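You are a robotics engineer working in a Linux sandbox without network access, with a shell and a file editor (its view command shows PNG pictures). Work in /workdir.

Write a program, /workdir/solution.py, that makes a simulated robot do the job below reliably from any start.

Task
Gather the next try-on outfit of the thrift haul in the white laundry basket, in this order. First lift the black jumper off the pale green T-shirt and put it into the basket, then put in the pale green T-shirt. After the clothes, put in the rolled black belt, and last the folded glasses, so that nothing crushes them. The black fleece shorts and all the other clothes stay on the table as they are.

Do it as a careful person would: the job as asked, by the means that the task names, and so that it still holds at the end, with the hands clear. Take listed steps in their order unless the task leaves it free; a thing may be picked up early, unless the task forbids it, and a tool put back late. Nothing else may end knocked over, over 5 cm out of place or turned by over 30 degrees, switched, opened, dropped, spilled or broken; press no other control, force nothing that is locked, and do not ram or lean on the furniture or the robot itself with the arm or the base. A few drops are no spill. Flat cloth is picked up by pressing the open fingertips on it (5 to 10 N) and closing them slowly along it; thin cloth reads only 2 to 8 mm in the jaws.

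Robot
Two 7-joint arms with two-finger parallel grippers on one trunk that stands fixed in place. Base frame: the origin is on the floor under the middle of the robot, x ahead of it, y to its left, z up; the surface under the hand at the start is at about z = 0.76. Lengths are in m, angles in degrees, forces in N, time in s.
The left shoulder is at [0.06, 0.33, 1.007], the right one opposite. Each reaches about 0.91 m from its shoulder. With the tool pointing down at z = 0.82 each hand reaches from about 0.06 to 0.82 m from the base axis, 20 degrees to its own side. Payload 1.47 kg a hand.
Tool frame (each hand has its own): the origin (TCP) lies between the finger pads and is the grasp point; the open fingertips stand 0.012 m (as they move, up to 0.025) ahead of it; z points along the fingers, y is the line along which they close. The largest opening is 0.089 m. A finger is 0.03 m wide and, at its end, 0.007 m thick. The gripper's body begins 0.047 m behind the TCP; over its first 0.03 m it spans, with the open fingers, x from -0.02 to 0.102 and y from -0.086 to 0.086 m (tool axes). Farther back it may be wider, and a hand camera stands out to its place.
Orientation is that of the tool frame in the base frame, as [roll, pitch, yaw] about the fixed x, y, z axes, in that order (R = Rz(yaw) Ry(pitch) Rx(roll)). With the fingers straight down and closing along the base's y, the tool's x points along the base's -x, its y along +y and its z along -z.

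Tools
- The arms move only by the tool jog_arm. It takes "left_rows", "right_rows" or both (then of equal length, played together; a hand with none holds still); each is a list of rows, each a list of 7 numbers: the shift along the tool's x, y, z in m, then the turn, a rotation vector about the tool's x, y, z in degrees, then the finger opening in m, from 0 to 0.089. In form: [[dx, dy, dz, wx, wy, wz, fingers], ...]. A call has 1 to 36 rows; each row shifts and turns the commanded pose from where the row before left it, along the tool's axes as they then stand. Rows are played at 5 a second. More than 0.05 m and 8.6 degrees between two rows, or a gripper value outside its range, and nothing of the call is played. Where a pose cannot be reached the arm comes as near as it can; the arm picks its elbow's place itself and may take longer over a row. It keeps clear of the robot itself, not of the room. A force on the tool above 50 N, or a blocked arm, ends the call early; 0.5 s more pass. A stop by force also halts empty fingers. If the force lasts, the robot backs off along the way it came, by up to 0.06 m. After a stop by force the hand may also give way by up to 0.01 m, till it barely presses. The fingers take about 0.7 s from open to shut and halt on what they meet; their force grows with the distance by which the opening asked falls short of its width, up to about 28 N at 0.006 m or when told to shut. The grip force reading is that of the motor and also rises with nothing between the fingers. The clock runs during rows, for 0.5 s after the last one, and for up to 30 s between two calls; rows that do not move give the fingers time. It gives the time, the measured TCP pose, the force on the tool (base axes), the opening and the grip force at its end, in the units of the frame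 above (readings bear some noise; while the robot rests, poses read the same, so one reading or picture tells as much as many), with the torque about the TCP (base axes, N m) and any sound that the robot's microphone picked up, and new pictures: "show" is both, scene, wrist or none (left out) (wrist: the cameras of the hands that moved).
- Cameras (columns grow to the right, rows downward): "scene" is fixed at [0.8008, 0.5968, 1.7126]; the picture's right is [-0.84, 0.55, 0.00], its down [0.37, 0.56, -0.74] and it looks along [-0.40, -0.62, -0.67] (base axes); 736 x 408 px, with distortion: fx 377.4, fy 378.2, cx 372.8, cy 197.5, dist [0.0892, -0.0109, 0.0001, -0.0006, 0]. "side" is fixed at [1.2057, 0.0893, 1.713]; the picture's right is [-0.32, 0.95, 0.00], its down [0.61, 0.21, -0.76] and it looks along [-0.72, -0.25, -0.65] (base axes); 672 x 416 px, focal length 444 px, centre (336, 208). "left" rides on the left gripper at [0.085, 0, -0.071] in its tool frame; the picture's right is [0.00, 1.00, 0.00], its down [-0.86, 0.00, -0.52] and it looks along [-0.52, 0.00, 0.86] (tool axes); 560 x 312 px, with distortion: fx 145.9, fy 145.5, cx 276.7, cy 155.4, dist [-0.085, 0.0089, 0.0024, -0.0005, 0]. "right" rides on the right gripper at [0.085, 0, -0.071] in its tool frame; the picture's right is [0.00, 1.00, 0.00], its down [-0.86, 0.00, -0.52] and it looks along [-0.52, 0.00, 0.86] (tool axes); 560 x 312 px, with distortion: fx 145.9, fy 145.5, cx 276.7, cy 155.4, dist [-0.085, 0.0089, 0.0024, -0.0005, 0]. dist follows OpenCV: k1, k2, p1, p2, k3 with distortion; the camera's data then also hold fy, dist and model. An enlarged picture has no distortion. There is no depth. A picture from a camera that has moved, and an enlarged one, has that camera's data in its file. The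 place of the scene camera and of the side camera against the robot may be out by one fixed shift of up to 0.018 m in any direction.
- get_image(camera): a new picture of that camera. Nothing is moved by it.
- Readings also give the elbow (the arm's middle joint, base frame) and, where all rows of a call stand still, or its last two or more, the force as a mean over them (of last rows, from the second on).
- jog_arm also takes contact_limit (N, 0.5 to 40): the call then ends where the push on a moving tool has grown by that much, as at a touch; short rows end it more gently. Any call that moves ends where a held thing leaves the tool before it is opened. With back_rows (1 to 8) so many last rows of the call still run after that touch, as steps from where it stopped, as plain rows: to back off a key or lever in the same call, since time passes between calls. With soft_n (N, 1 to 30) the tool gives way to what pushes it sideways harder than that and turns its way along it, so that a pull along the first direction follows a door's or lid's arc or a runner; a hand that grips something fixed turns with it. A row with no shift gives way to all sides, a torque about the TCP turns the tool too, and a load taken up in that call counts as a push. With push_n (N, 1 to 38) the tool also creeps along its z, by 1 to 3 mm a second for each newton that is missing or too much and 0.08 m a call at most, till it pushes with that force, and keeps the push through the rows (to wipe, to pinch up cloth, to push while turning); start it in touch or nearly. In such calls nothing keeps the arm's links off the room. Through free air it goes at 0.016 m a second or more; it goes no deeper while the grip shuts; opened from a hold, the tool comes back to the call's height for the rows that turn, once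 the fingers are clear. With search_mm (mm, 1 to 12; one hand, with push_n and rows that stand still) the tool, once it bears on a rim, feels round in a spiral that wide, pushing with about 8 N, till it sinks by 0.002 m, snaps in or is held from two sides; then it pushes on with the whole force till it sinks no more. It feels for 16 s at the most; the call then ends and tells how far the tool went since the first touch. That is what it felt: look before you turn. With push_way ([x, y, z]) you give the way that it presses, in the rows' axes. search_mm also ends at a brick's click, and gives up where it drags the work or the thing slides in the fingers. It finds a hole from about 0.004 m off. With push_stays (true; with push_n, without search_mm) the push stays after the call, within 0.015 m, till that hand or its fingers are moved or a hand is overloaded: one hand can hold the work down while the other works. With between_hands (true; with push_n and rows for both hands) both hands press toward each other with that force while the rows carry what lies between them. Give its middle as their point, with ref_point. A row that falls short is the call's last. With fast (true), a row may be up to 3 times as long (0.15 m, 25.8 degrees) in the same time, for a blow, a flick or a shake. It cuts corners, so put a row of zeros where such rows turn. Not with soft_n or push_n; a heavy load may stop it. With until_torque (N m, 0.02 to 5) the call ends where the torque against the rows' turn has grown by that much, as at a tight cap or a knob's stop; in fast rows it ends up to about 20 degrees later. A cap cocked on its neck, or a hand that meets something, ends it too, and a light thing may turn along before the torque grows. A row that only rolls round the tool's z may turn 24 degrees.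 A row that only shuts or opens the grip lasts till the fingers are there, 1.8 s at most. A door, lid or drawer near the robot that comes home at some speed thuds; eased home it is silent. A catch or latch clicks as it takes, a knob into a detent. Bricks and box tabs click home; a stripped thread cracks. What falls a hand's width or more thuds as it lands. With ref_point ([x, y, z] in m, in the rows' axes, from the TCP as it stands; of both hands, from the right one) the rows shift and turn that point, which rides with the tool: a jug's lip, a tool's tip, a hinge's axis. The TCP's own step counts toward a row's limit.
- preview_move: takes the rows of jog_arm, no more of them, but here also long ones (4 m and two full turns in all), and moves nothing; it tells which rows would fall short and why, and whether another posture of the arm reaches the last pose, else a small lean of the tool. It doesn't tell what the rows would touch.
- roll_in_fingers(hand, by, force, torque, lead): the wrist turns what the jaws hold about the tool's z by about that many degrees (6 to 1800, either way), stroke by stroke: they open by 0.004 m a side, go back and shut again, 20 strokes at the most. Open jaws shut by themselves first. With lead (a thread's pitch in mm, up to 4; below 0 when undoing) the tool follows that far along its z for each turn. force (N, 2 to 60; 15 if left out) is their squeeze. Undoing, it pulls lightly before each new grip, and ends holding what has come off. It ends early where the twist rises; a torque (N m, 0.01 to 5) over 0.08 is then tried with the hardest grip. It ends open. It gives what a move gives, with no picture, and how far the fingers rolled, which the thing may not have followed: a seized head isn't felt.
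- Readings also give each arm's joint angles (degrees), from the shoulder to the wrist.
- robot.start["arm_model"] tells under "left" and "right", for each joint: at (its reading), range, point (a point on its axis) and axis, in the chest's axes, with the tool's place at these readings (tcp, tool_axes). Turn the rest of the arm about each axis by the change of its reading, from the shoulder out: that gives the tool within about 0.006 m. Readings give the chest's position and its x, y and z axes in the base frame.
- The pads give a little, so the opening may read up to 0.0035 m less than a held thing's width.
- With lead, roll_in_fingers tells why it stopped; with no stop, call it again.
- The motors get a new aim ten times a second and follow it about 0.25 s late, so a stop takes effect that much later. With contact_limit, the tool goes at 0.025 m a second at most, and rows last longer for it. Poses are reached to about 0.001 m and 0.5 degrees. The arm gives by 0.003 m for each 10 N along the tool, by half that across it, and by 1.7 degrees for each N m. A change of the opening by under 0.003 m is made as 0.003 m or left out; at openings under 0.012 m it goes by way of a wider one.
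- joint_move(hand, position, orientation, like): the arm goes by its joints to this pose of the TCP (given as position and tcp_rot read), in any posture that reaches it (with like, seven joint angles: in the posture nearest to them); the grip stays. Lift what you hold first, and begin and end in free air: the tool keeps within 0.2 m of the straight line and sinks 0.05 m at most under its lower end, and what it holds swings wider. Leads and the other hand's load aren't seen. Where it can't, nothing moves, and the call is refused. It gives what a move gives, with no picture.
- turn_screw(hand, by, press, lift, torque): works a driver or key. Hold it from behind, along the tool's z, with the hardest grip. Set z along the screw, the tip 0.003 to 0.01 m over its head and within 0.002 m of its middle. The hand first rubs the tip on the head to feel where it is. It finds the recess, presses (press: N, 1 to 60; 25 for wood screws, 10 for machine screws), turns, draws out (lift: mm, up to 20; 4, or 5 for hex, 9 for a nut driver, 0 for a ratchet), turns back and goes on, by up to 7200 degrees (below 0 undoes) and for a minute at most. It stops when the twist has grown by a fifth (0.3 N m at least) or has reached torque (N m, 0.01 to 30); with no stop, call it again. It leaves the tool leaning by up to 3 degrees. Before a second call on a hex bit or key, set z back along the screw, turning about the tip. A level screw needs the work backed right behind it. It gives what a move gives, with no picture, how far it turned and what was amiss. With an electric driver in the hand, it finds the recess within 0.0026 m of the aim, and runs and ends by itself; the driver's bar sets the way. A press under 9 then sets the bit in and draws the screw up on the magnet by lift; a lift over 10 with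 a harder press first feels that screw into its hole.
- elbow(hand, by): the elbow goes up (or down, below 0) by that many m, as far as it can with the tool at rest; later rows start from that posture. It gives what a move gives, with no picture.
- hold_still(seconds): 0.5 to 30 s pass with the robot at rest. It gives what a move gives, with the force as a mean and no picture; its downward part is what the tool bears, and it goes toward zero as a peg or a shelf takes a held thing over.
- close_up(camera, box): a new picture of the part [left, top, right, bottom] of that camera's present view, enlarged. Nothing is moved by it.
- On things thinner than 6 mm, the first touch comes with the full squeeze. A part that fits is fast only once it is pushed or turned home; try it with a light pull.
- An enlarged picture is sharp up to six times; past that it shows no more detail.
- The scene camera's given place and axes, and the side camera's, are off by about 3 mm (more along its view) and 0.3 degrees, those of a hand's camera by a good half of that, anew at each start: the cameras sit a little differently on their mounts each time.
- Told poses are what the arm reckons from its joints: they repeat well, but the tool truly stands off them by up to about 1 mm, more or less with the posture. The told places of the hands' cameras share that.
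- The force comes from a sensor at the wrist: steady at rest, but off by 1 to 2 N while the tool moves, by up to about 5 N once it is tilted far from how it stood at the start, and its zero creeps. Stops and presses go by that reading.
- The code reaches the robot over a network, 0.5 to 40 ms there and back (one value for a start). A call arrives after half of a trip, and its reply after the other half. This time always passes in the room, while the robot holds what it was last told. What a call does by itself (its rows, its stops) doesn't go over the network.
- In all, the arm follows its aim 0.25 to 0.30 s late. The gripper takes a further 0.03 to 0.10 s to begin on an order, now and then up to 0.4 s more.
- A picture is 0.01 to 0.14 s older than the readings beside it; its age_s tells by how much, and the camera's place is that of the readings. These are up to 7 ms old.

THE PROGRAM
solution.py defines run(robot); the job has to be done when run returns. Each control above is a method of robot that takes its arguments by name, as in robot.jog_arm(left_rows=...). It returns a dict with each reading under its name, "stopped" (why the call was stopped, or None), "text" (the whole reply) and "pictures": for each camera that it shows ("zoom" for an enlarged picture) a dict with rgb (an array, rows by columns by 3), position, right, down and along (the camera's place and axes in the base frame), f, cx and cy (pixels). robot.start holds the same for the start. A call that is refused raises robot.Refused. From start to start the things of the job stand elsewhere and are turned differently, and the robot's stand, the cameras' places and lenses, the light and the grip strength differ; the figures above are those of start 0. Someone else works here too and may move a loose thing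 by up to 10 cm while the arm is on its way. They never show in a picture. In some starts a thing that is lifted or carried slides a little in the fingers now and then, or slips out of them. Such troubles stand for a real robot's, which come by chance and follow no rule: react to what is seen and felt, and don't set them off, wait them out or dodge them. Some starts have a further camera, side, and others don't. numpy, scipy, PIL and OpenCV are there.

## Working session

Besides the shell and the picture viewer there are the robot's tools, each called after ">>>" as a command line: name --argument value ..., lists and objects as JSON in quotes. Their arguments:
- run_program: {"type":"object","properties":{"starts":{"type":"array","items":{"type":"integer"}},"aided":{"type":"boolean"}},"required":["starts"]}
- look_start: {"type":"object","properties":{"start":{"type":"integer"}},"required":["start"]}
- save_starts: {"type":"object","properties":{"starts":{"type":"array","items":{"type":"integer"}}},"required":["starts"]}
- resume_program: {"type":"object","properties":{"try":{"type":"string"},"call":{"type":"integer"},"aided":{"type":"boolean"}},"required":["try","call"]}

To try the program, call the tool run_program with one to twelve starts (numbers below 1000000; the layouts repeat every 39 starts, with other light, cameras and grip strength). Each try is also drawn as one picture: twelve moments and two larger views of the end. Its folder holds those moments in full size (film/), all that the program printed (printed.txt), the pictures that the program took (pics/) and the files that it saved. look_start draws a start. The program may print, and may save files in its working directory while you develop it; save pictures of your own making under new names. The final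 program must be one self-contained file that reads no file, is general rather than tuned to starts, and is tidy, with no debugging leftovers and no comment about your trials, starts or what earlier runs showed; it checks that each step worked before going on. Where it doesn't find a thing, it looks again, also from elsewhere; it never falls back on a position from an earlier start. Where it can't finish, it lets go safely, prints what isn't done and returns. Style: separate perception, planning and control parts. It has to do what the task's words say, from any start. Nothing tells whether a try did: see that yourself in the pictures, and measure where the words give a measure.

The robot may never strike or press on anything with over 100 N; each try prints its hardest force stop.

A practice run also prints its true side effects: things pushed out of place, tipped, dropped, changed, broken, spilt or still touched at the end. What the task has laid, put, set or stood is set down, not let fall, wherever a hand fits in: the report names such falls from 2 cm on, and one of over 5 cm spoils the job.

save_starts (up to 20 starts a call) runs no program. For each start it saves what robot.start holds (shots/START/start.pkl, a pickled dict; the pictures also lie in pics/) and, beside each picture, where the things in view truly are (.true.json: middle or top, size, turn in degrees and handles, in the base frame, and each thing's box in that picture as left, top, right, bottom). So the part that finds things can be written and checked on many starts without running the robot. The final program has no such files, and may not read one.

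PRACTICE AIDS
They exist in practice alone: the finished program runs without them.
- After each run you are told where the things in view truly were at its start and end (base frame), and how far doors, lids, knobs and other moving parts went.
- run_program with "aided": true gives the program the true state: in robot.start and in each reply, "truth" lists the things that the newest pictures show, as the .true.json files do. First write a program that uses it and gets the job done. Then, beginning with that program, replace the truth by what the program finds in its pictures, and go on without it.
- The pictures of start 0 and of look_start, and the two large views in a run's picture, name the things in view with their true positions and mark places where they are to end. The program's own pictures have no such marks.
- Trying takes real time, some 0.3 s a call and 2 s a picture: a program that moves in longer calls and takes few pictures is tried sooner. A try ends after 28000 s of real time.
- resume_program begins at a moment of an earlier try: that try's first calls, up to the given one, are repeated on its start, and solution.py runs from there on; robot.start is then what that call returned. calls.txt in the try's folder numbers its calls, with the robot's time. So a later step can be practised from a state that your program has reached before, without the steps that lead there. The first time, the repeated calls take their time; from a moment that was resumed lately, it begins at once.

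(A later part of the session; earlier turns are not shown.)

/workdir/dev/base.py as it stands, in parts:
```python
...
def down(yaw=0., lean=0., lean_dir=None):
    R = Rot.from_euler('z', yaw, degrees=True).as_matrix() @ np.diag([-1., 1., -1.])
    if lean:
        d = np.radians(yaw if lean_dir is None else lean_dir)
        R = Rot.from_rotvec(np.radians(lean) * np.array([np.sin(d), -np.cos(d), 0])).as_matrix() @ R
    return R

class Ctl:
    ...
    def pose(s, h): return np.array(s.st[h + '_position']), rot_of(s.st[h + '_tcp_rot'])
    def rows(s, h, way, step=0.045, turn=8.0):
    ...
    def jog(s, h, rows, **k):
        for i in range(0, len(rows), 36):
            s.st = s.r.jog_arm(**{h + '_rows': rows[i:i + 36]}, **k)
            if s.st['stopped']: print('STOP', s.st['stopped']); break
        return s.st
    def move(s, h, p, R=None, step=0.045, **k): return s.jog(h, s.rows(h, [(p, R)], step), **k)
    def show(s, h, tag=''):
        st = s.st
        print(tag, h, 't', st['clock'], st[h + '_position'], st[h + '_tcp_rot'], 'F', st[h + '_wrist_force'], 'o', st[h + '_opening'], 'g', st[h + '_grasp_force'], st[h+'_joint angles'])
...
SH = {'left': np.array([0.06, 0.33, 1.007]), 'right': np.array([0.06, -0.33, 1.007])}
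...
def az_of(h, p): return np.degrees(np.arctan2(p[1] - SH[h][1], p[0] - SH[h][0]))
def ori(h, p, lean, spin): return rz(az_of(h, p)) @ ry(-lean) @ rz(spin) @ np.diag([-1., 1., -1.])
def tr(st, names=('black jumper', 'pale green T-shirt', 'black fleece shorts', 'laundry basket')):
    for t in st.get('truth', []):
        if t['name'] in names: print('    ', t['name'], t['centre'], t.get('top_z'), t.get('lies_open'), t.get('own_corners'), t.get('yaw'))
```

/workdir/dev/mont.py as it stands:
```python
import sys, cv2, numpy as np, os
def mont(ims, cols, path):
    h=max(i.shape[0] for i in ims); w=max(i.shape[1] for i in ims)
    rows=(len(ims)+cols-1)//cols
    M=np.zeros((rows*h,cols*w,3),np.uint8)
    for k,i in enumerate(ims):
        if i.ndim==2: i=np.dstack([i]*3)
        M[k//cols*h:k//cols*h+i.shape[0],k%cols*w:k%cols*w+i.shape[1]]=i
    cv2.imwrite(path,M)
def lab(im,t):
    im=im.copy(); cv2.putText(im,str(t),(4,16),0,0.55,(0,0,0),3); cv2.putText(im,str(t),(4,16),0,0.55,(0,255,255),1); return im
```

View /workdir/out/a.png

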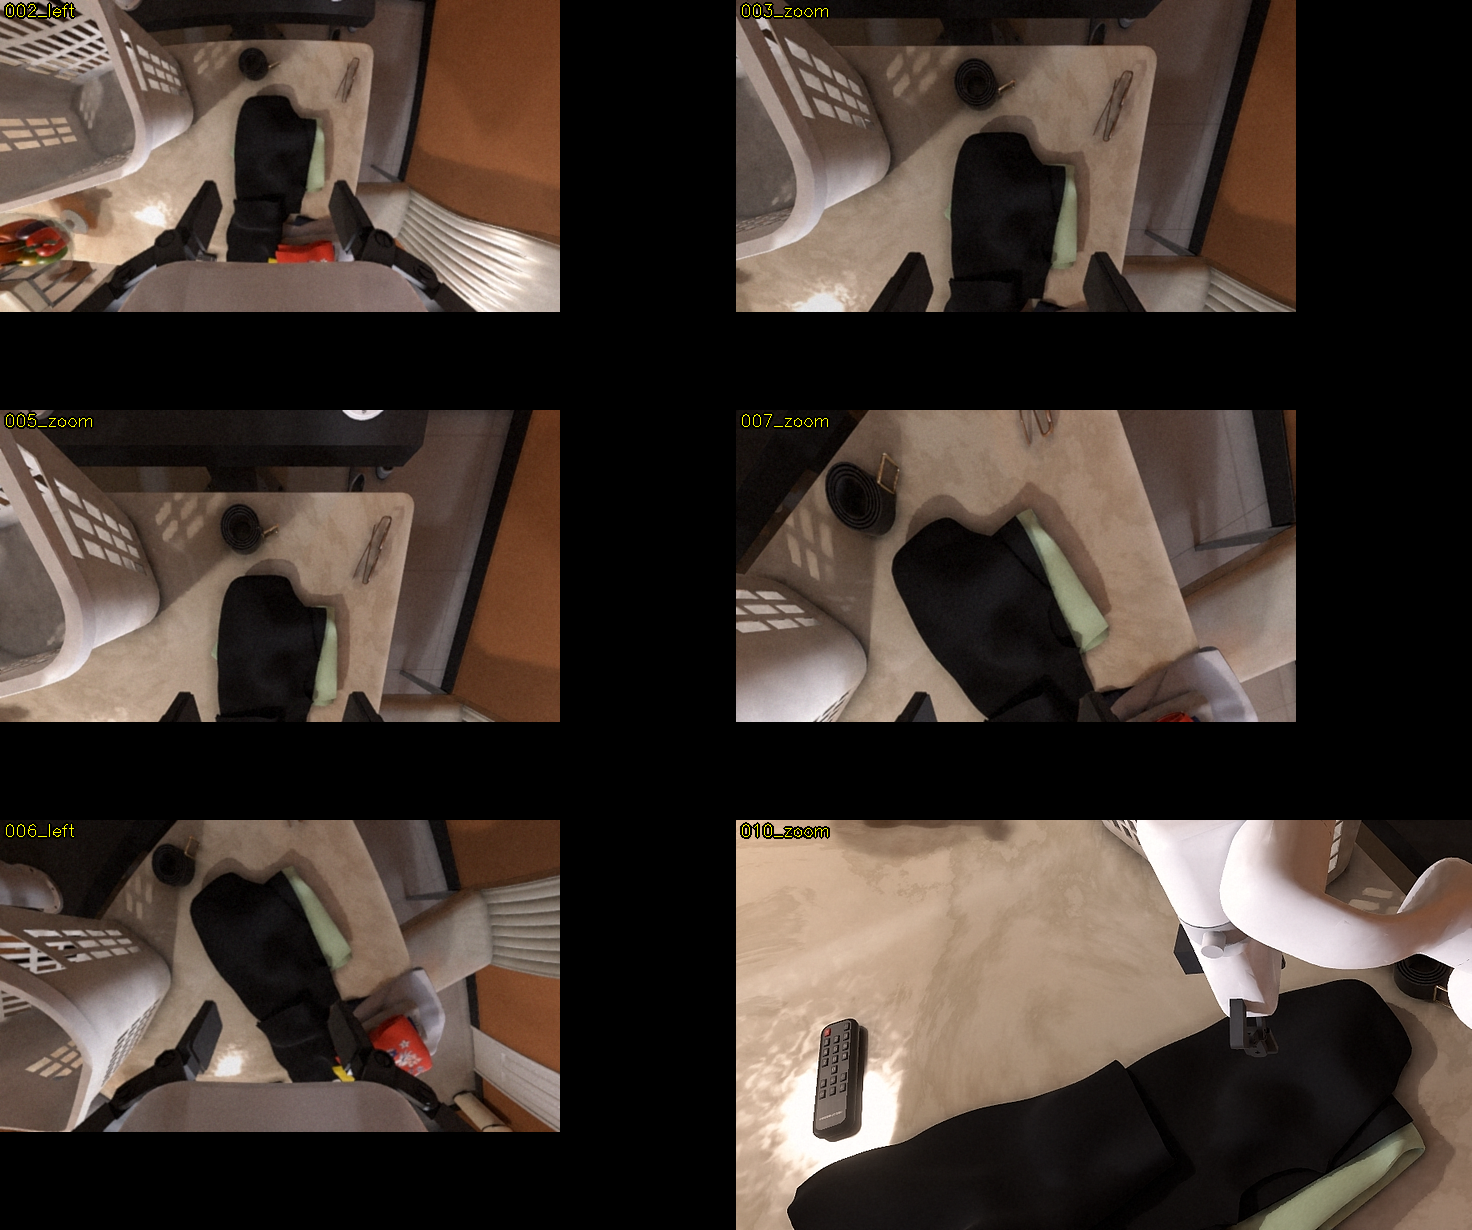

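```bash
cd /workdir; cat > dev/m.py <<'E'
"""m.py DIR cols width names... -> out/a.png"""
import sys, os; sys.path.insert(0,'/workdir/dev')
from mont import *
import glob
d=sys.argv[1]; cols=int(sys.argv[2]); w=int(sys.argv[3])
if os.path.exists('/workdir/out/a.png'): os.remove('/workdir/out/a.png')
fs=[f for n in sys.argv[4:] for f in sorted(glob.glob(f'{d}/{n}*.png'))]
ims=[]
for f in fs:
    im=cv2.imread(f); ims.append(lab(cv2.resize(im,(w,int(w*im.shape[0]/im.shape[1])),interpolation=cv2.INTER_AREA),os.path.basename(f)[:-4]))
mont(ims,cols,'/workdir/out/a.png'); print(len(fs))
E
python3 dev/m.py runs/004_start0/pics 3 450 013 015 017 019 018 007_left
```

```text
6
```

View /workdir/out/a.png

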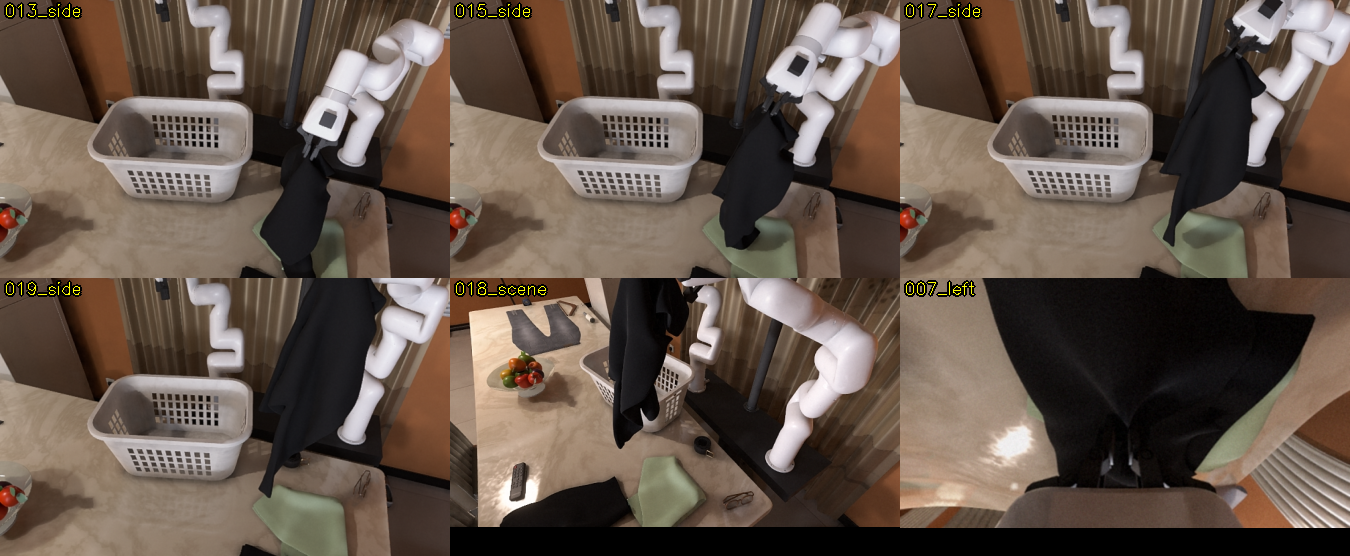

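```bash
cd /workdir; cat >> dev/base.py <<'E'

def need_lean(r, z, lim=0.635, lo=0):
    for l in range(lo, 170):
        a = np.radians(l)
        w = np.array([r - 0.247 * np.sin(a) - 0.076 * np.cos(a), z - 1.007 + 0.247 * np.cos(a) - 0.076 * np.sin(a)])
        if np.linalg.norm(w) <= lim: return l
    return np.degrees(np.arctan2(r, -(z - 1.007))) - 17
def polar_way(h, a, b, n=None):
    """a, b = (x,y,z,spin)"""
    def pol(q): return np.array([az_of(h, q), np.hypot(*(np.array(q[:2]) - SH[h][:2])), q[2], q[3]])
    A, B = pol(a), pol(b); way = []
    n = n or max(1, int(np.ceil(max(np.linalg.norm(np.array(a[:3]) - b[:3]) / 0.04, abs(a[3] - b[3]) / 7))))
    for t in np.linspace(0, 1, n + 1)[1:]:
        az, r, z, sp = A + t * (B - A)
        p = np.array([SH[h][0] + r * np.cos(np.radians(az)), SH[h][1] + r * np.sin(np.radians(az)), z])
        way.append((p, ori(h, p, need_lean(r, z, 0.62), sp)))
    return way
E
python3 - <<'E' > dev/ids.py
import pickle
d={}
for i in range(40):
    if i==31: continue
    s=pickle.load(open(f'shots/{i}/start.pkl','rb')); d[tuple(round(float(v),2) for v in s['pictures']['scene']['position'])]=i
print('IDS =',d)
print("def start_id(robot): return IDS.get(tuple(round(float(v),2) for v in robot.start['pictures']['scene']['position']))")
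E
cat dev/base.py dev/ids.py > solution.py; cat >> solution.py <<'E'

VAR = {0: (0, 0.05, 25, 9), 3: (0, -0.07, 30, 8), 5: (0, 0, 110, 9), 9: (-0.02, 0.0, 25, 14), 27: (0, 0.06, 105, 8), 8: (-0.04, -0.06, 120, 8)}
def run(robot):
    c = Ctl(robot); h = 'left'
    dx, dy, spin, F = VAR[start_id(robot)]
    T = {t['name']: t for t in robot.start['truth']}
    j = np.array(T['black jumper']['centre'])
    c.move('right', [0.25, -0.3, 1.3], down(-20))
    name = 'rolled belt' if start_id(robot) in (0, 5, 27) else 'folded glasses'
    b = T[name]['centre']
    p = [b[0] + 0.04, b[1], 0.89]
    p0, _ = c.pose(h)
    c.jog(h, c.rows(h, polar_way(h, [*p0, 20], [*p, 30])), show='wrist')
    robot.close_up(camera=h, box=[200, 30, 360, 130])
    g = np.array([j[0] + dx, j[1] + dy, 0.85])
    c.jog(h, c.rows(h, polar_way(h, [*p, 30], [g[0], g[1], 0.87, spin]) + [(g, ori(h, g, 0, spin))])); c.show(h)
    c.move(h, [g[0], g[1], 0.765], None, step=0.005, contact_limit=3); c.show(h, 'touch')
    c.jog(h, [[0, 0, 0, 0, 0, 0, 0.089]] * 5, push_n=F); c.show(h, 'press')
    c.jog(h, [[0, 0, 0, 0, 0, 0, float(o)] for o in np.linspace(0.08, 0, 9)] + [[0] * 7] * 2, push_n=F); c.grip[h] = 0; c.show(h, 'closed')
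    p0, _ = c.pose(h)
    c.jog(h, c.rows(h, polar_way(h, [*p0, spin], [p0[0] - 0.03, p0[1], 1.1, spin], 14) + polar_way(h, [p0[0] - 0.03, p0[1], 1.1, spin], [0.55, 0.1, 1.55, spin]))); c.show(h)
    c.st = robot.hold_still(seconds=1.0); c.show(h)
    r = robot.get_image(camera='side'); tr(r)
    r = robot.get_image(camera='scene'); tr(r)
E
```

```text
(no output)
```

>>> run_program --starts '[0,3,5,9,27,8]' --aided true

```text
start 0: the program ran to its end; ended at 24 s after 11 calls; force stops 0; side effects: jumper black is still touched; picture: runs/005_start0/film.png
truly, at the start (base frame, m): black jumper middle [0.657, 0.122, 0.787], its own corners (two of the hem, then the upper outer ends) [[0.67, 0.183, 0.787], [0.651, 0.198, 0.788], [0.475, 0.215, 0.775], [0.867, 0.196, 0.767]], the middle of its top edge [0.676, 0.229, 0.789], 37% lying open; laundry basket middle [0.44, -0.367, 0.895], turned 105.0 degrees; pale green T-shirt middle [0.609, 0.18, 0.769], its own corners (two of the hem, then the upper outer ends) [[0.762, 0.118, 0.762], [0.766, 0.123, 0.763], [0.708, 0.113, 0.764], [0.705, 0.111, 0.766]], the middle of its top edge [0.725, 0.322, 0.781], 33% lying open; rolled belt middle [0.33, 0.101, 0.779], turned 90.0 degrees; folded glasses middle [0.373, 0.366, 0.781], turned 166.0 degrees
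truly, at the end (base frame, m): black jumper middle [0.598, 0.067, 1.377], its own corners (two of the hem, then the upper outer ends) [[0.596, 0.102, 1.519], [0.583, 0.084, 1.513], [0.557, 0.15, 1.387], [0.645, 0.159, 1.418]], the middle of its top edge [0.597, 0.119, 1.53], 14% lying open; laundry basket middle [0.44, -0.367, 0.895], turned 105.0 degrees; pale green T-shirt middle [0.603, 0.197, 0.77], its own corners (two of the hem, then the upper outer ends) [[0.753, 0.139, 0.762], [0.761, 0.15, 0.771], [0.705, 0.139, 0.765], [0.7, 0.138, 0.768]], the middle of its top edge [0.712, 0.323, 0.807], 33% lying open; rolled belt middle [0.33, 0.101, 0.779], turned 90.0 degrees; folded glasses middle [0.373, 0.366, 0.781], turned 166.0 degrees
 left t 7.3 [0.6574, 0.1719, 0.8508] [179.9, 0.2, -169.8] F [-0.3, 0.1, 0.4] o 0.0888 g 0.0 [48.0, 44.4, -45.4, 86.0, 33.7, 63.7, -174.1]
STOP stopped in row 11 (left hand): the force on the tool changed by as much as was asked; the commanded pose now lies on the row's line, as far along as the tool got
touch left t 10.1 [0.6577, 0.172, 0.8077] [-179.9, 0.1, -169.8] F [-0.5, 0.1, 2.9] o 0.0892 g 0.6 [42.5, 45.0, -36.5, 88.0, 30.1, 56.9, -172.4]
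press left t 11.7 [0.658, 0.1706, 0.8036] [-179.7, 0.2, -169.9] F [-1.2, -0.9, 6.8] o 0.0897 g 1.5 [42.3, 45.3, -36.0, 88.1, 30.4, 56.3, -172.6]
closed left t 15.4 [0.6594, 0.1674, 0.8157] [-179.3, 0.7, -170.1] F [0.6, -3.6, 10.0] o 0.0204 g 25.1 [42.4, 44.0, -36.0, 88.1, 29.7, 56.6, -172.3]
 left t 22.0 [0.5579, 0.0953, 1.5415] [-131.0, 58.4, -151.2] F [0.4, 0.3, -2.5] o 0.0147 g 20.9 [59.9, -0.4, -34.1, 56.5, -1.4, 53.9, -154.1]
 left t 23.5 [0.5577, 0.0957, 1.5418] [-131.0, 58.4, -151.2] F [0.4, 0.4, -2.4] o 0.0147 g 21.1 [59.9, -0.4, -34.1, 56.5, -1.4, 53.9, -154.1]
     black jumper [0.598, 0.067, 1.377] 1.579 0.14 [[0.596, 0.102, 1.519], [0.583, 0.084, 1.513], [0.557, 0.15, 1.387], [0.645, 0.159, 1.418]] None
     laundry basket [0.44, -0.367, 0.895] None None None 105.0
     pale green T-shirt [0.603, 0.197, 0.77] 0.807 0.33 [[0.753, 0.139, 0.762], [0.761, 0.15, 0.771], [0.705, 0.139, 0.765], [0.7, 0.138, 0.768]] None
     black jumper [0.598, 0.067, 1.377] 1.579 0.14 [[0.596, 0.102, 1.519], [0.583, 0.084, 1.513], [0.557, 0.15, 1.387], [0.645, 0.159, 1.418]] None
     laundry basket [0.44, -0.367, 0.895] None None None 105.0
     pale green T-shirt [0.603, 0.197, 0.77] 0.807 0.33 [[0.753, 0.139, 0.762], [0.761, 0.15, 0.771], [0.705, 0.139, 0.765], [0.7, 0.138, 0.768]] None

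start 3: the program ran to its end; ended at 25 s after 11 calls; force stops 0; side effects: jumper black is still touched; picture: runs/005_start3/film.png
truly, at the start (base frame, m): black jumper middle [0.657, 0.122, 0.787], its own corners (two of the hem, then the upper outer ends) [[0.67, 0.183, 0.787], [0.651, 0.198, 0.788], [0.475, 0.215, 0.775], [0.867, 0.196, 0.767]], the middle of its top edge [0.676, 0.229, 0.789], 37% lying open; laundry basket middle [0.494, -0.391, 0.895], turned -11.0 degrees; pale green T-shirt middle [0.609, 0.18, 0.769], its own corners (two of the hem, then the upper outer ends) [[0.762, 0.118, 0.762], [0.766, 0.123, 0.763], [0.708, 0.113, 0.764], [0.705, 0.111, 0.766]], the middle of its top edge [0.725, 0.322, 0.781], 33% lying open; rolled belt middle [0.36, -0.021, 0.779], turned -106.0 degrees; folded glasses middle [0.485, 0.394, 0.781], turned -53.0 degrees
truly, at the end (base frame, m): black jumper middle [0.597, 0.083, 1.351], its own corners (two of the hem, then the upper outer ends) [[0.612, 0.115, 1.358], [0.474, 0.045, 1.029], [0.536, 0.155, 1.289], [0.682, 0.168, 1.365]], the middle of its top edge [0.6, 0.125, 1.383], 15% lying open; laundry basket middle [0.494, -0.391, 0.895], turned -11.0 degrees; pale green T-shirt middle [0.611, 0.172, 0.77], its own corners (two of the hem, then the upper outer ends) [[0.753, 0.112, 0.779], [0.753, 0.115, 0.794], [0.71, 0.107, 0.765], [0.708, 0.103, 0.767]], the middle of its top edge [0.726, 0.313, 0.781], 32% lying open; rolled belt middle [0.36, -0.021, 0.779], turned -106.0 degrees; folded glasses middle [0.485, 0.394, 0.781], turned -53.0 degrees
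 left t 8.1 [0.6554, 0.0513, 0.8494] [179.9, 0.1, -175.3] F [-0.1, -0.7, 0.0] o 0.0888 g 0.0 [171.6, -59.6, -120.9, 70.3, -50.0, 75.7, -127.1]
STOP stopped in row 12 (left hand): the force on the tool changed by as much as was asked; the commanded pose now lies on the row's line, as far along as the tool got
touch left t 11.0 [0.6563, 0.0516, 0.8005] [179.8, 0.1, -175.3] F [-0.3, -0.2, 2.3] o 0.0888 g 0.5 [172.3, -62.9, -123.9, 71.8, -51.7, 70.8, -126.3]
press left t 12.6 [0.6575, 0.0516, 0.7962] [179.7, 0.2, -175.2] F [-1.5, 0.5, 5.6] o 0.0888 g 1.0 [172.4, -63.3, -124.1, 71.7, -52.1, 70.5, -126.1]
closed left t 17.5 [0.6576, 0.0491, 0.8028] [-179.8, 0.6, -175.1] F [0.0, -1.8, 7.6] o 0.0124 g 21.9 [172.0, -62.9, -123.3, 72.0, -52.2, 70.6, -125.8]
 left t 23.3 [0.5554, 0.1, 1.5447] [-125.8, 54.7, -145.5] F [0.4, -0.1, -3.9] o 0.0105 g 17.7 [132.3, -21.1, -70.1, 54.4, -48.3, 62.8, -132.2]
 left t 24.8 [0.5553, 0.0996, 1.5452] [-125.7, 54.6, -145.5] F [0.0, 0.1, -2.5] o 0.0105 g 17.5 [132.6, -21.1, -70.4, 54.2, -48.3, 62.8, -132.3]
     black jumper [0.598, 0.083, 1.351] 1.568 0.15 [[0.612, 0.115, 1.358], [0.477, 0.045, 1.029], [0.536, 0.154, 1.288], [0.682, 0.168, 1.365]] None
     laundry basket [0.494, -0.391, 0.895] None None None -11.0
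     pale green T-shirt [0.611, 0.172, 0.77] 0.8 0.32 [[0.753, 0.112, 0.779], [0.753, 0.115, 0.794], [0.71, 0.107, 0.765], [0.708, 0.103, 0.767]] None
     black jumper [0.598, 0.083, 1.351] 1.568 0.15 [[0.612, 0.115, 1.358], [0.475, 0.046, 1.029], [0.536, 0.155, 1.289], [0.682, 0.168, 1.365]] None
     laundry basket [0.494, -0.391, 0.895] None None None -11.0
     pale green T-shirt [0.611, 0.172, 0.77] 0.8 0.32 [[0.753, 0.112, 0.779], [0.753, 0.115, 0.794], [0.71, 0.107, 0.765], [0.708, 0.103, 0.767]] None

start 5: the program ran to its end; ended at 26 s after 11 calls; force stops 0; side effects: jumper black is still touched; picture: runs/005_start5/film.png
truly, at the start (base frame, m): black jumper middle [0.657, 0.122, 0.787], its own corners (two of the hem, then the upper outer ends) [[0.67, 0.183, 0.787], [0.651, 0.198, 0.788], [0.475, 0.215, 0.775], [0.867, 0.195, 0.767]], the middle of its top edge [0.676, 0.229, 0.789], 37% lying open; laundry basket middle [0.459, -0.409, 0.895], turned 105.0 degrees; pale green T-shirt middle [0.609, 0.18, 0.769], its own corners (two of the hem, then the upper outer ends) [[0.762, 0.118, 0.762], [0.766, 0.122, 0.763], [0.708, 0.113, 0.764], [0.705, 0.11, 0.766]], the middle of its top edge [0.725, 0.322, 0.781], 33% lying open; rolled belt middle [0.328, 0.059, 0.779], turned -137.0 degrees; folded glasses middle [0.526, 0.403, 0.781], turned 146.0 degrees
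truly, at the end (base frame, m): black jumper middle [0.599, 0.08, 1.332], its own corners (two of the hem, then the upper outer ends) [[0.669, 0.011, 1.023], [0.585, 0.169, 1.526], [0.615, 0.192, 1.375], [0.645, 0.17, 1.378]], the middle of its top edge [0.575, 0.194, 1.53], 14% lying open; laundry basket middle [0.459, -0.409, 0.895], turned 105.0 degrees; pale green T-shirt middle [0.619, 0.181, 0.771], its own corners (two of the hem, then the upper outer ends) [[0.753, 0.121, 0.781], [0.756, 0.128, 0.8], [0.714, 0.117, 0.765], [0.71, 0.115, 0.767]], the middle of its top edge [0.732, 0.324, 0.782], 32% lying open; rolled belt middle [0.328, 0.059, 0.779], turned -137.0 degrees; folded glasses middle [0.526, 0.403, 0.781], turned 146.0 degrees
 left t 10.2 [0.6579, 0.1214, 0.8501] [179.8, -0.3, -89.0] F [0.1, 0.1, -0.2] o 0.0888 g 0.0 [52.2, 49.6, -49.1, 80.0, 38.8, 68.0, -90.5]
STOP stopped in row 12 (left hand): the force on the tool changed by as much as was asked; the commanded pose now lies on the row's line, as far along as the tool got
touch left t 13.0 [0.6579, 0.1219, 0.8077] [179.7, -0.2, -89.0] F [0.0, 0.1, 2.4] o 0.0888 g 0.4 [51.7, 53.0, -47.5, 81.6, 41.3, 63.8, -91.9]
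press left t 14.6 [0.658, 0.1216, 0.8034] [179.9, -0.2, -89.0] F [-1.0, 0.9, 7.0] o 0.0891 g 0.7 [51.7, 53.2, -47.1, 81.9, 41.4, 63.1, -91.9]
closed left t 18.5 [0.6586, 0.12, 0.8155] [-179.9, -0.6, -88.9] F [-1.5, -0.9, 9.4] o 0.0183 g 24.0 [51.6, 52.0, -47.2, 81.6, 40.7, 63.9, -91.5]
 left t 24.2 [0.5495, 0.0987, 1.5436] [-110.5, -18.7, -108.6] F [0.3, 0.2, -2.9] o 0.0153 g 15.3 [87.8, -5.4, -55.3, 59.7, -10.4, 52.7, -65.6]
 left t 25.7 [0.5496, 0.0997, 1.5434] [-110.3, -18.6, -108.7] F [0.1, 0.2, -2.7] o 0.0153 g 16.0 [87.8, -5.7, -55.1, 60.1, -10.8, 52.5, -65.6]
     black jumper [0.599, 0.08, 1.332] 1.55 0.14 [[0.669, 0.011, 1.023], [0.585, 0.169, 1.526], [0.615, 0.192, 1.375], [0.645, 0.17, 1.378]] None
     laundry basket [0.459, -0.409, 0.895] None None None 105.0
     pale green T-shirt [0.619, 0.181, 0.771] 0.801 0.32 [[0.753, 0.121, 0.781], [0.756, 0.128, 0.8], [0.714, 0.117, 0.765], [0.71, 0.115, 0.767]] None
     black jumper [0.599, 0.08, 1.332] 1.55 0.14 [[0.669, 0.011, 1.023], [0.585, 0.169, 1.526], [0.615, 0.192, 1.375], [0.645, 0.17, 1.378]] None
     laundry basket [0.459, -0.409, 0.895] None None None 105.0
     pale green T-shirt [0.619, 0.181, 0.771] 0.801 0.32 [[0.753, 0.121, 0.781], [0.756, 0.128, 0.8], [0.714, 0.117, 0.765], [0.71, 0.115, 0.767]] None

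start 9: the program ran to its end; ended at 23 s after 11 calls; force stops 0; side effects: jumper black is still touched; picture: runs/005_start9/film.png
truly, at the start (base frame, m): black jumper middle [0.657, 0.122, 0.787], its own corners (two of the hem, then the upper outer ends) [[0.67, 0.183, 0.787], [0.651, 0.198, 0.788], [0.475, 0.215, 0.775], [0.867, 0.196, 0.767]], the middle of its top edge [0.676, 0.229, 0.789], 37% lying open; laundry basket middle [0.527, -0.415, 0.895], turned -98.0 degrees; pale green T-shirt middle [0.609, 0.18, 0.769], its own corners (two of the hem, then the upper outer ends) [[0.762, 0.118, 0.762], [0.766, 0.123, 0.763], [0.708, 0.113, 0.764], [0.705, 0.111, 0.766]], the middle of its top edge [0.725, 0.322, 0.781], 33% lying open; rolled belt middle [0.313, 0.078, 0.779], turned -143.0 degrees; folded glasses middle [0.318, 0.26, 0.781], turned -108.0 degrees
truly, at the end (base frame, m): black jumper middle [0.608, 0.077, 1.414], its own corners (two of the hem, then the upper outer ends) [[0.617, 0.093, 1.479], [0.625, 0.125, 1.492], [0.591, 0.138, 1.369], [0.647, 0.188, 1.422]], the middle of its top edge [0.594, 0.129, 1.493], 15% lying open; laundry basket middle [0.527, -0.415, 0.895], turned -98.0 degrees; pale green T-shirt middle [0.611, 0.165, 0.77], its own corners (two of the hem, then the upper outer ends) [[0.757, 0.117, 0.766], [0.754, 0.119, 0.787], [0.711, 0.107, 0.765], [0.709, 0.105, 0.767]], the middle of its top edge [0.719, 0.312, 0.782], 32% lying open; rolled belt middle [0.313, 0.078, 0.779], turned -143.0 degrees; folded glasses middle [0.318, 0.26, 0.781], turned -108.0 degrees
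 left t 6.5 [0.6378, 0.1216, 0.8503] [179.8, 0.3, -175.2] F [0.2, 0.0, 0.3] o 0.0887 g 0.1 [47.0, 39.8, -35.6, 88.0, 25.1, 60.2, -170.0]
STOP stopped in row 11 (left hand): the force on the tool changed by as much as was asked; the commanded pose now lies on the row's line, as far along as the tool got
touch left t 9.2 [0.6368, 0.1213, 0.8106] [179.6, 0.4, -175.2] F [-0.1, -0.3, 2.4] o 0.0887 g 0.2 [46.8, 43.0, -34.6, 89.8, 27.3, 55.7, -171.3]
press left t 10.8 [0.6374, 0.124, 0.802] [179.3, 0.4, -174.9] F [-1.8, 2.4, 8.7] o 0.09 g 1.7 [46.4, 43.9, -34.2, 89.9, 27.4, 54.9, -171.1]
closed left t 15.3 [0.6404, 0.1244, 0.8151] [179.8, 0.7, -174.8] F [-1.1, 3.3, 14.9] o 0.0203 g 21.2 [45.9, 42.7, -33.9, 89.4, 26.7, 55.6, -170.9]
 left t 21.1 [0.5534, 0.0981, 1.5404] [-129.7, 58.3, -150.5] F [-1.0, -3.9, -0.7] o 0.0128 g 20.2 [58.1, -2.7, -30.6, 59.6, -3.2, 52.3, -153.2]
 left t 22.6 [0.5534, 0.0981, 1.5405] [-129.8, 58.2, -150.6] F [-1.2, -3.5, -0.7] o 0.0128 g 19.5 [58.0, -2.6, -30.8, 59.4, -3.0, 52.5, -153.3]
     black jumper [0.608, 0.077, 1.414] 1.58 0.15 [[0.617, 0.093, 1.479], [0.625, 0.125, 1.492], [0.591, 0.138, 1.369], [0.647, 0.188, 1.423]] None
     laundry basket [0.527, -0.415, 0.895] None None None -98.0
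     pale green T-shirt [0.611, 0.165, 0.77] 0.801 0.32 [[0.757, 0.117, 0.766], [0.754, 0.119, 0.787], [0.711, 0.107, 0.765], [0.709, 0.105, 0.767]] None
     black jumper [0.608, 0.077, 1.414] 1.58 0.15 [[0.617, 0.093, 1.479], [0.625, 0.125, 1.492], [0.591, 0.138, 1.369], [0.647, 0.188, 1.422]] None
     laundry basket [0.527, -0.415, 0.895] None None None -98.0
     pale green T-shirt [0.611, 0.165, 0.77] 0.801 0.32 [[0.757, 0.117, 0.766], [0.754, 0.119, 0.787], [0.711, 0.107, 0.765], [0.709, 0.105, 0.767]] None

start 27: the program ran to its end; ended at 26 s after 11 calls; force stops 0; side effects: jumper black is still touched; picture: runs/005_start27/film.png
truly, at the start (base frame, m): black jumper middle [0.657, 0.122, 0.787], its own corners (two of the hem, then the upper outer ends) [[0.67, 0.183, 0.787], [0.651, 0.198, 0.788], [0.475, 0.215, 0.775], [0.867, 0.195, 0.767]], the middle of its top edge [0.676, 0.229, 0.789], 37% lying open; laundry basket middle [0.455, -0.355, 0.895], turned 97.0 degrees; pale green T-shirt middle [0.609, 0.18, 0.769], its own corners (two of the hem, then the upper outer ends) [[0.762, 0.118, 0.762], [0.766, 0.122, 0.763], [0.709, 0.113, 0.764], [0.705, 0.11, 0.766]], the middle of its top edge [0.725, 0.322, 0.781], 33% lying open; rolled belt middle [0.322, 0.039, 0.779], turned 156.0 degrees; folded glasses middle [0.321, 0.346, 0.781], turned -55.0 degrees
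truly, at the end (base frame, m): black jumper middle [0.58, 0.045, 1.322], its own corners (two of the hem, then the upper outer ends) [[0.661, 0.007, 1.014], [0.598, 0.096, 1.527], [0.643, 0.121, 1.381], [0.671, 0.09, 1.398]], the middle of its top edge [0.576, 0.125, 1.532], 13% lying open; laundry basket middle [0.455, -0.355, 0.895], turned 97.0 degrees; pale green T-shirt middle [0.618, 0.182, 0.77], its own corners (two of the hem, then the upper outer ends) [[0.755, 0.118, 0.761], [0.742, 0.128, 0.801], [0.712, 0.115, 0.765], [0.709, 0.111, 0.767]], the middle of its top edge [0.739, 0.32, 0.782], 32% lying open; rolled belt middle [0.322, 0.039, 0.779], turned 156.0 degrees; folded glasses middle [0.321, 0.346, 0.781], turned -55.0 degrees
 left t 10.6 [0.657, 0.1821, 0.8514] [-179.9, 0.2, -88.9] F [-0.3, -0.2, 0.0] o 0.0887 g 0.0 [44.9, 42.2, -41.5, 87.1, 29.9, 62.2, -92.2]
STOP stopped in row 11 (left hand): the force on the tool changed by as much as was asked; the commanded pose now lies on the row's line, as far along as the tool got
touch left t 13.3 [0.6581, 0.182, 0.808] [180.0, 0.1, -88.8] F [0.0, -0.3, 2.7] o 0.0887 g 0.5 [43.0, 45.5, -38.4, 88.2, 31.6, 57.5, -93.2]
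press left t 14.9 [0.6585, 0.1823, 0.8042] [179.9, -0.2, -88.9] F [-1.3, 0.3, 6.1] o 0.0891 g 0.5 [42.6, 45.8, -38.0, 88.2, 31.9, 57.3, -93.5]
closed left t 19.0 [0.6589, 0.1823, 0.8166] [-179.6, -0.1, -88.9] F [-2.1, 0.1, 8.9] o 0.015 g 26.1 [42.9, 44.4, -38.3, 88.4, 30.8, 57.7, -92.9]
 left t 25.0 [0.5534, 0.0984, 1.5449] [-110.2, -14.4, -110.0] F [-0.8, 0.2, -2.1] o 0.0122 g 19.2 [63.8, -1.9, -36.9, 57.8, -2.6, 53.2, -73.6]
 left t 26.5 [0.5531, 0.0982, 1.544] [-110.2, -14.4, -110.0] F [-0.5, 0.1, -2.4] o 0.0122 g 19.7 [63.9, -2.1, -36.7, 58.2, -2.9, 53.0, -73.5]
     black jumper [0.58, 0.045, 1.322] 1.559 0.13 [[0.662, 0.007, 1.015], [0.598, 0.096, 1.527], [0.643, 0.121, 1.381], [0.67, 0.09, 1.398]] None
     laundry basket [0.455, -0.355, 0.895] None None None 97.0
     pale green T-shirt [0.618, 0.182, 0.77] 0.801 0.32 [[0.755, 0.118, 0.761], [0.742, 0.128, 0.801], [0.712, 0.115, 0.765], [0.709, 0.111, 0.767]] None
     black jumper [0.58, 0.045, 1.322] 1.559 0.13 [[0.661, 0.007, 1.014], [0.598, 0.096, 1.527], [0.643, 0.121, 1.381], [0.671, 0.09, 1.398]] None
     laundry basket [0.455, -0.355, 0.895] None None None 97.0
     pale green T-shirt [0.618, 0.182, 0.77] 0.801 0.32 [[0.755, 0.118, 0.761], [0.742, 0.128, 0.801], [0.712, 0.115, 0.765], [0.709, 0.111, 0.767]] None

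start 8: the program ran to its end; ended at 24 s after 11 calls; force stops 0; side effects: jumper black is still touched; picture: runs/005_start8/film.png
truly, at the start (base frame, m): black jumper middle [0.657, 0.122, 0.787], its own corners (two of the hem, then the upper outer ends) [[0.67, 0.183, 0.787], [0.651, 0.198, 0.788], [0.475, 0.215, 0.775], [0.867, 0.196, 0.767]], the middle of its top edge [0.676, 0.229, 0.789], 37% lying open; laundry basket middle [0.648, -0.363, 0.895], turned 135.0 degrees; pale green T-shirt middle [0.609, 0.18, 0.769], its own corners (two of the hem, then the upper outer ends) [[0.762, 0.118, 0.762], [0.766, 0.123, 0.763], [0.708, 0.113, 0.764], [0.705, 0.111, 0.766]], the middle of its top edge [0.725, 0.322, 0.781], 33% lying open; rolled belt middle [0.329, 0.121, 0.779], turned -167.0 degrees; folded glasses middle [0.308, 0.372, 0.781], turned -155.0 degrees
truly, at the end (base frame, m): black jumper middle [0.592, 0.074, 1.357], its own corners (two of the hem, then the upper outer ends) [[0.674, 0.057, 1.038], [0.622, 0.188, 1.429], [0.604, 0.165, 1.351], [0.652, 0.12, 1.293]], the middle of its top edge [0.628, 0.228, 1.458], 16% lying open; laundry basket middle [0.648, -0.363, 0.895], turned 135.0 degrees; pale green T-shirt middle [0.607, 0.178, 0.77], its own corners (two of the hem, then the upper outer ends) [[0.739, 0.111, 0.762], [0.74, 0.117, 0.765], [0.701, 0.11, 0.768], [0.699, 0.108, 0.77]], the middle of its top edge [0.725, 0.316, 0.779], 33% lying open; rolled belt middle [0.329, 0.121, 0.779], turned -167.0 degrees; folded glasses middle [0.308, 0.372, 0.781], turned -155.0 degrees
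 left t 7.9 [0.6176, 0.062, 0.8508] [-179.7, 0.1, -85.5] F [0.0, -0.3, 0.4] o 0.0888 g 0.1 [62.3, 47.6, -51.5, 85.4, 39.0, 65.9, -81.6]
STOP stopped in row 13 (left hand): the force on the tool changed by as much as was asked; the commanded pose now lies on the row's line, as far along as the tool got
touch left t 10.9 [0.6171, 0.0626, 0.8004] [-179.8, 0.0, -85.5] F [0.4, -0.5, 2.9] o 0.0888 g 0.1 [60.6, 50.8, -47.6, 87.4, 41.0, 60.3, -82.8]
press left t 12.5 [0.6174, 0.0624, 0.7974] [-179.8, 0.0, -85.4] F [-0.6, -0.5, 6.9] o 0.0892 g 0.7 [60.4, 51.0, -47.2, 87.4, 41.2, 59.9, -82.8]
closed left t 16.6 [0.6182, 0.0618, 0.805] [-179.6, 0.1, -85.7] F [0.7, -0.4, 7.7] o 0.0141 g 19.1 [60.3, 50.3, -47.3, 87.0, 40.2, 60.5, -82.5]
 left t 22.5 [0.5515, 0.0995, 1.5449] [-111.8, -28.2, -104.6] F [-0.3, 0.0, -2.6] o 0.0115 g 14.3 [92.6, -5.4, -59.9, 59.2, -10.7, 52.7, -55.4]
 left t 24.0 [0.5516, 0.0998, 1.5448] [-111.9, -28.2, -104.6] F [-0.4, 0.2, -2.6] o 0.0115 g 14.7 [92.5, -5.4, -59.9, 59.2, -10.7, 52.8, -55.5]
     black jumper [0.592, 0.074, 1.357] 1.565 0.16 [[0.673, 0.057, 1.038], [0.622, 0.188, 1.429], [0.604, 0.165, 1.351], [0.652, 0.12, 1.293]] None
     laundry basket [0.648, -0.363, 0.895] None None None 135.0
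     pale green T-shirt [0.607, 0.178, 0.77] 0.8 0.33 [[0.739, 0.111, 0.762], [0.74, 0.117, 0.765], [0.701, 0.11, 0.768], [0.699, 0.108, 0.77]] None
     black jumper [0.592, 0.074, 1.357] 1.565 0.16 [[0.674, 0.057, 1.038], [0.622, 0.188, 1.429], [0.604, 0.165, 1.351], [0.652, 0.12, 1.293]] None
     laundry basket [0.648, -0.363, 0.895] None None None 135.0
     pale green T-shirt [0.607, 0.178, 0.77] 0.8 0.33 [[0.739, 0.111, 0.762], [0.74, 0.117, 0.765], [0.701, 0.11, 0.768], [0.699, 0.108, 0.77]] None
```

```bash
cd /workdir
python3 - <<'E'
import sys; sys.path.insert(0,'dev')
from mont import *
import glob
ims=[]
for i in [0,5,27,3,9,8]:
    ims.append(lab(cv2.imread(glob.glob(f'runs/005_start{i}/pics/*zoom.png')[0]),i))
mont(ims,3,'out/a.png')
ims=[]
for i in [0,9,3,5]:
  for c in ['side','scene']:
    ims.append(lab(cv2.resize(cv2.imread(sorted(glob.glob(f'runs/005_start{i}/pics/*{c}.png'))[-1]),(380,230)),i))
mont(ims,4,'out/b.png')
E
```

```text
(no output)
```

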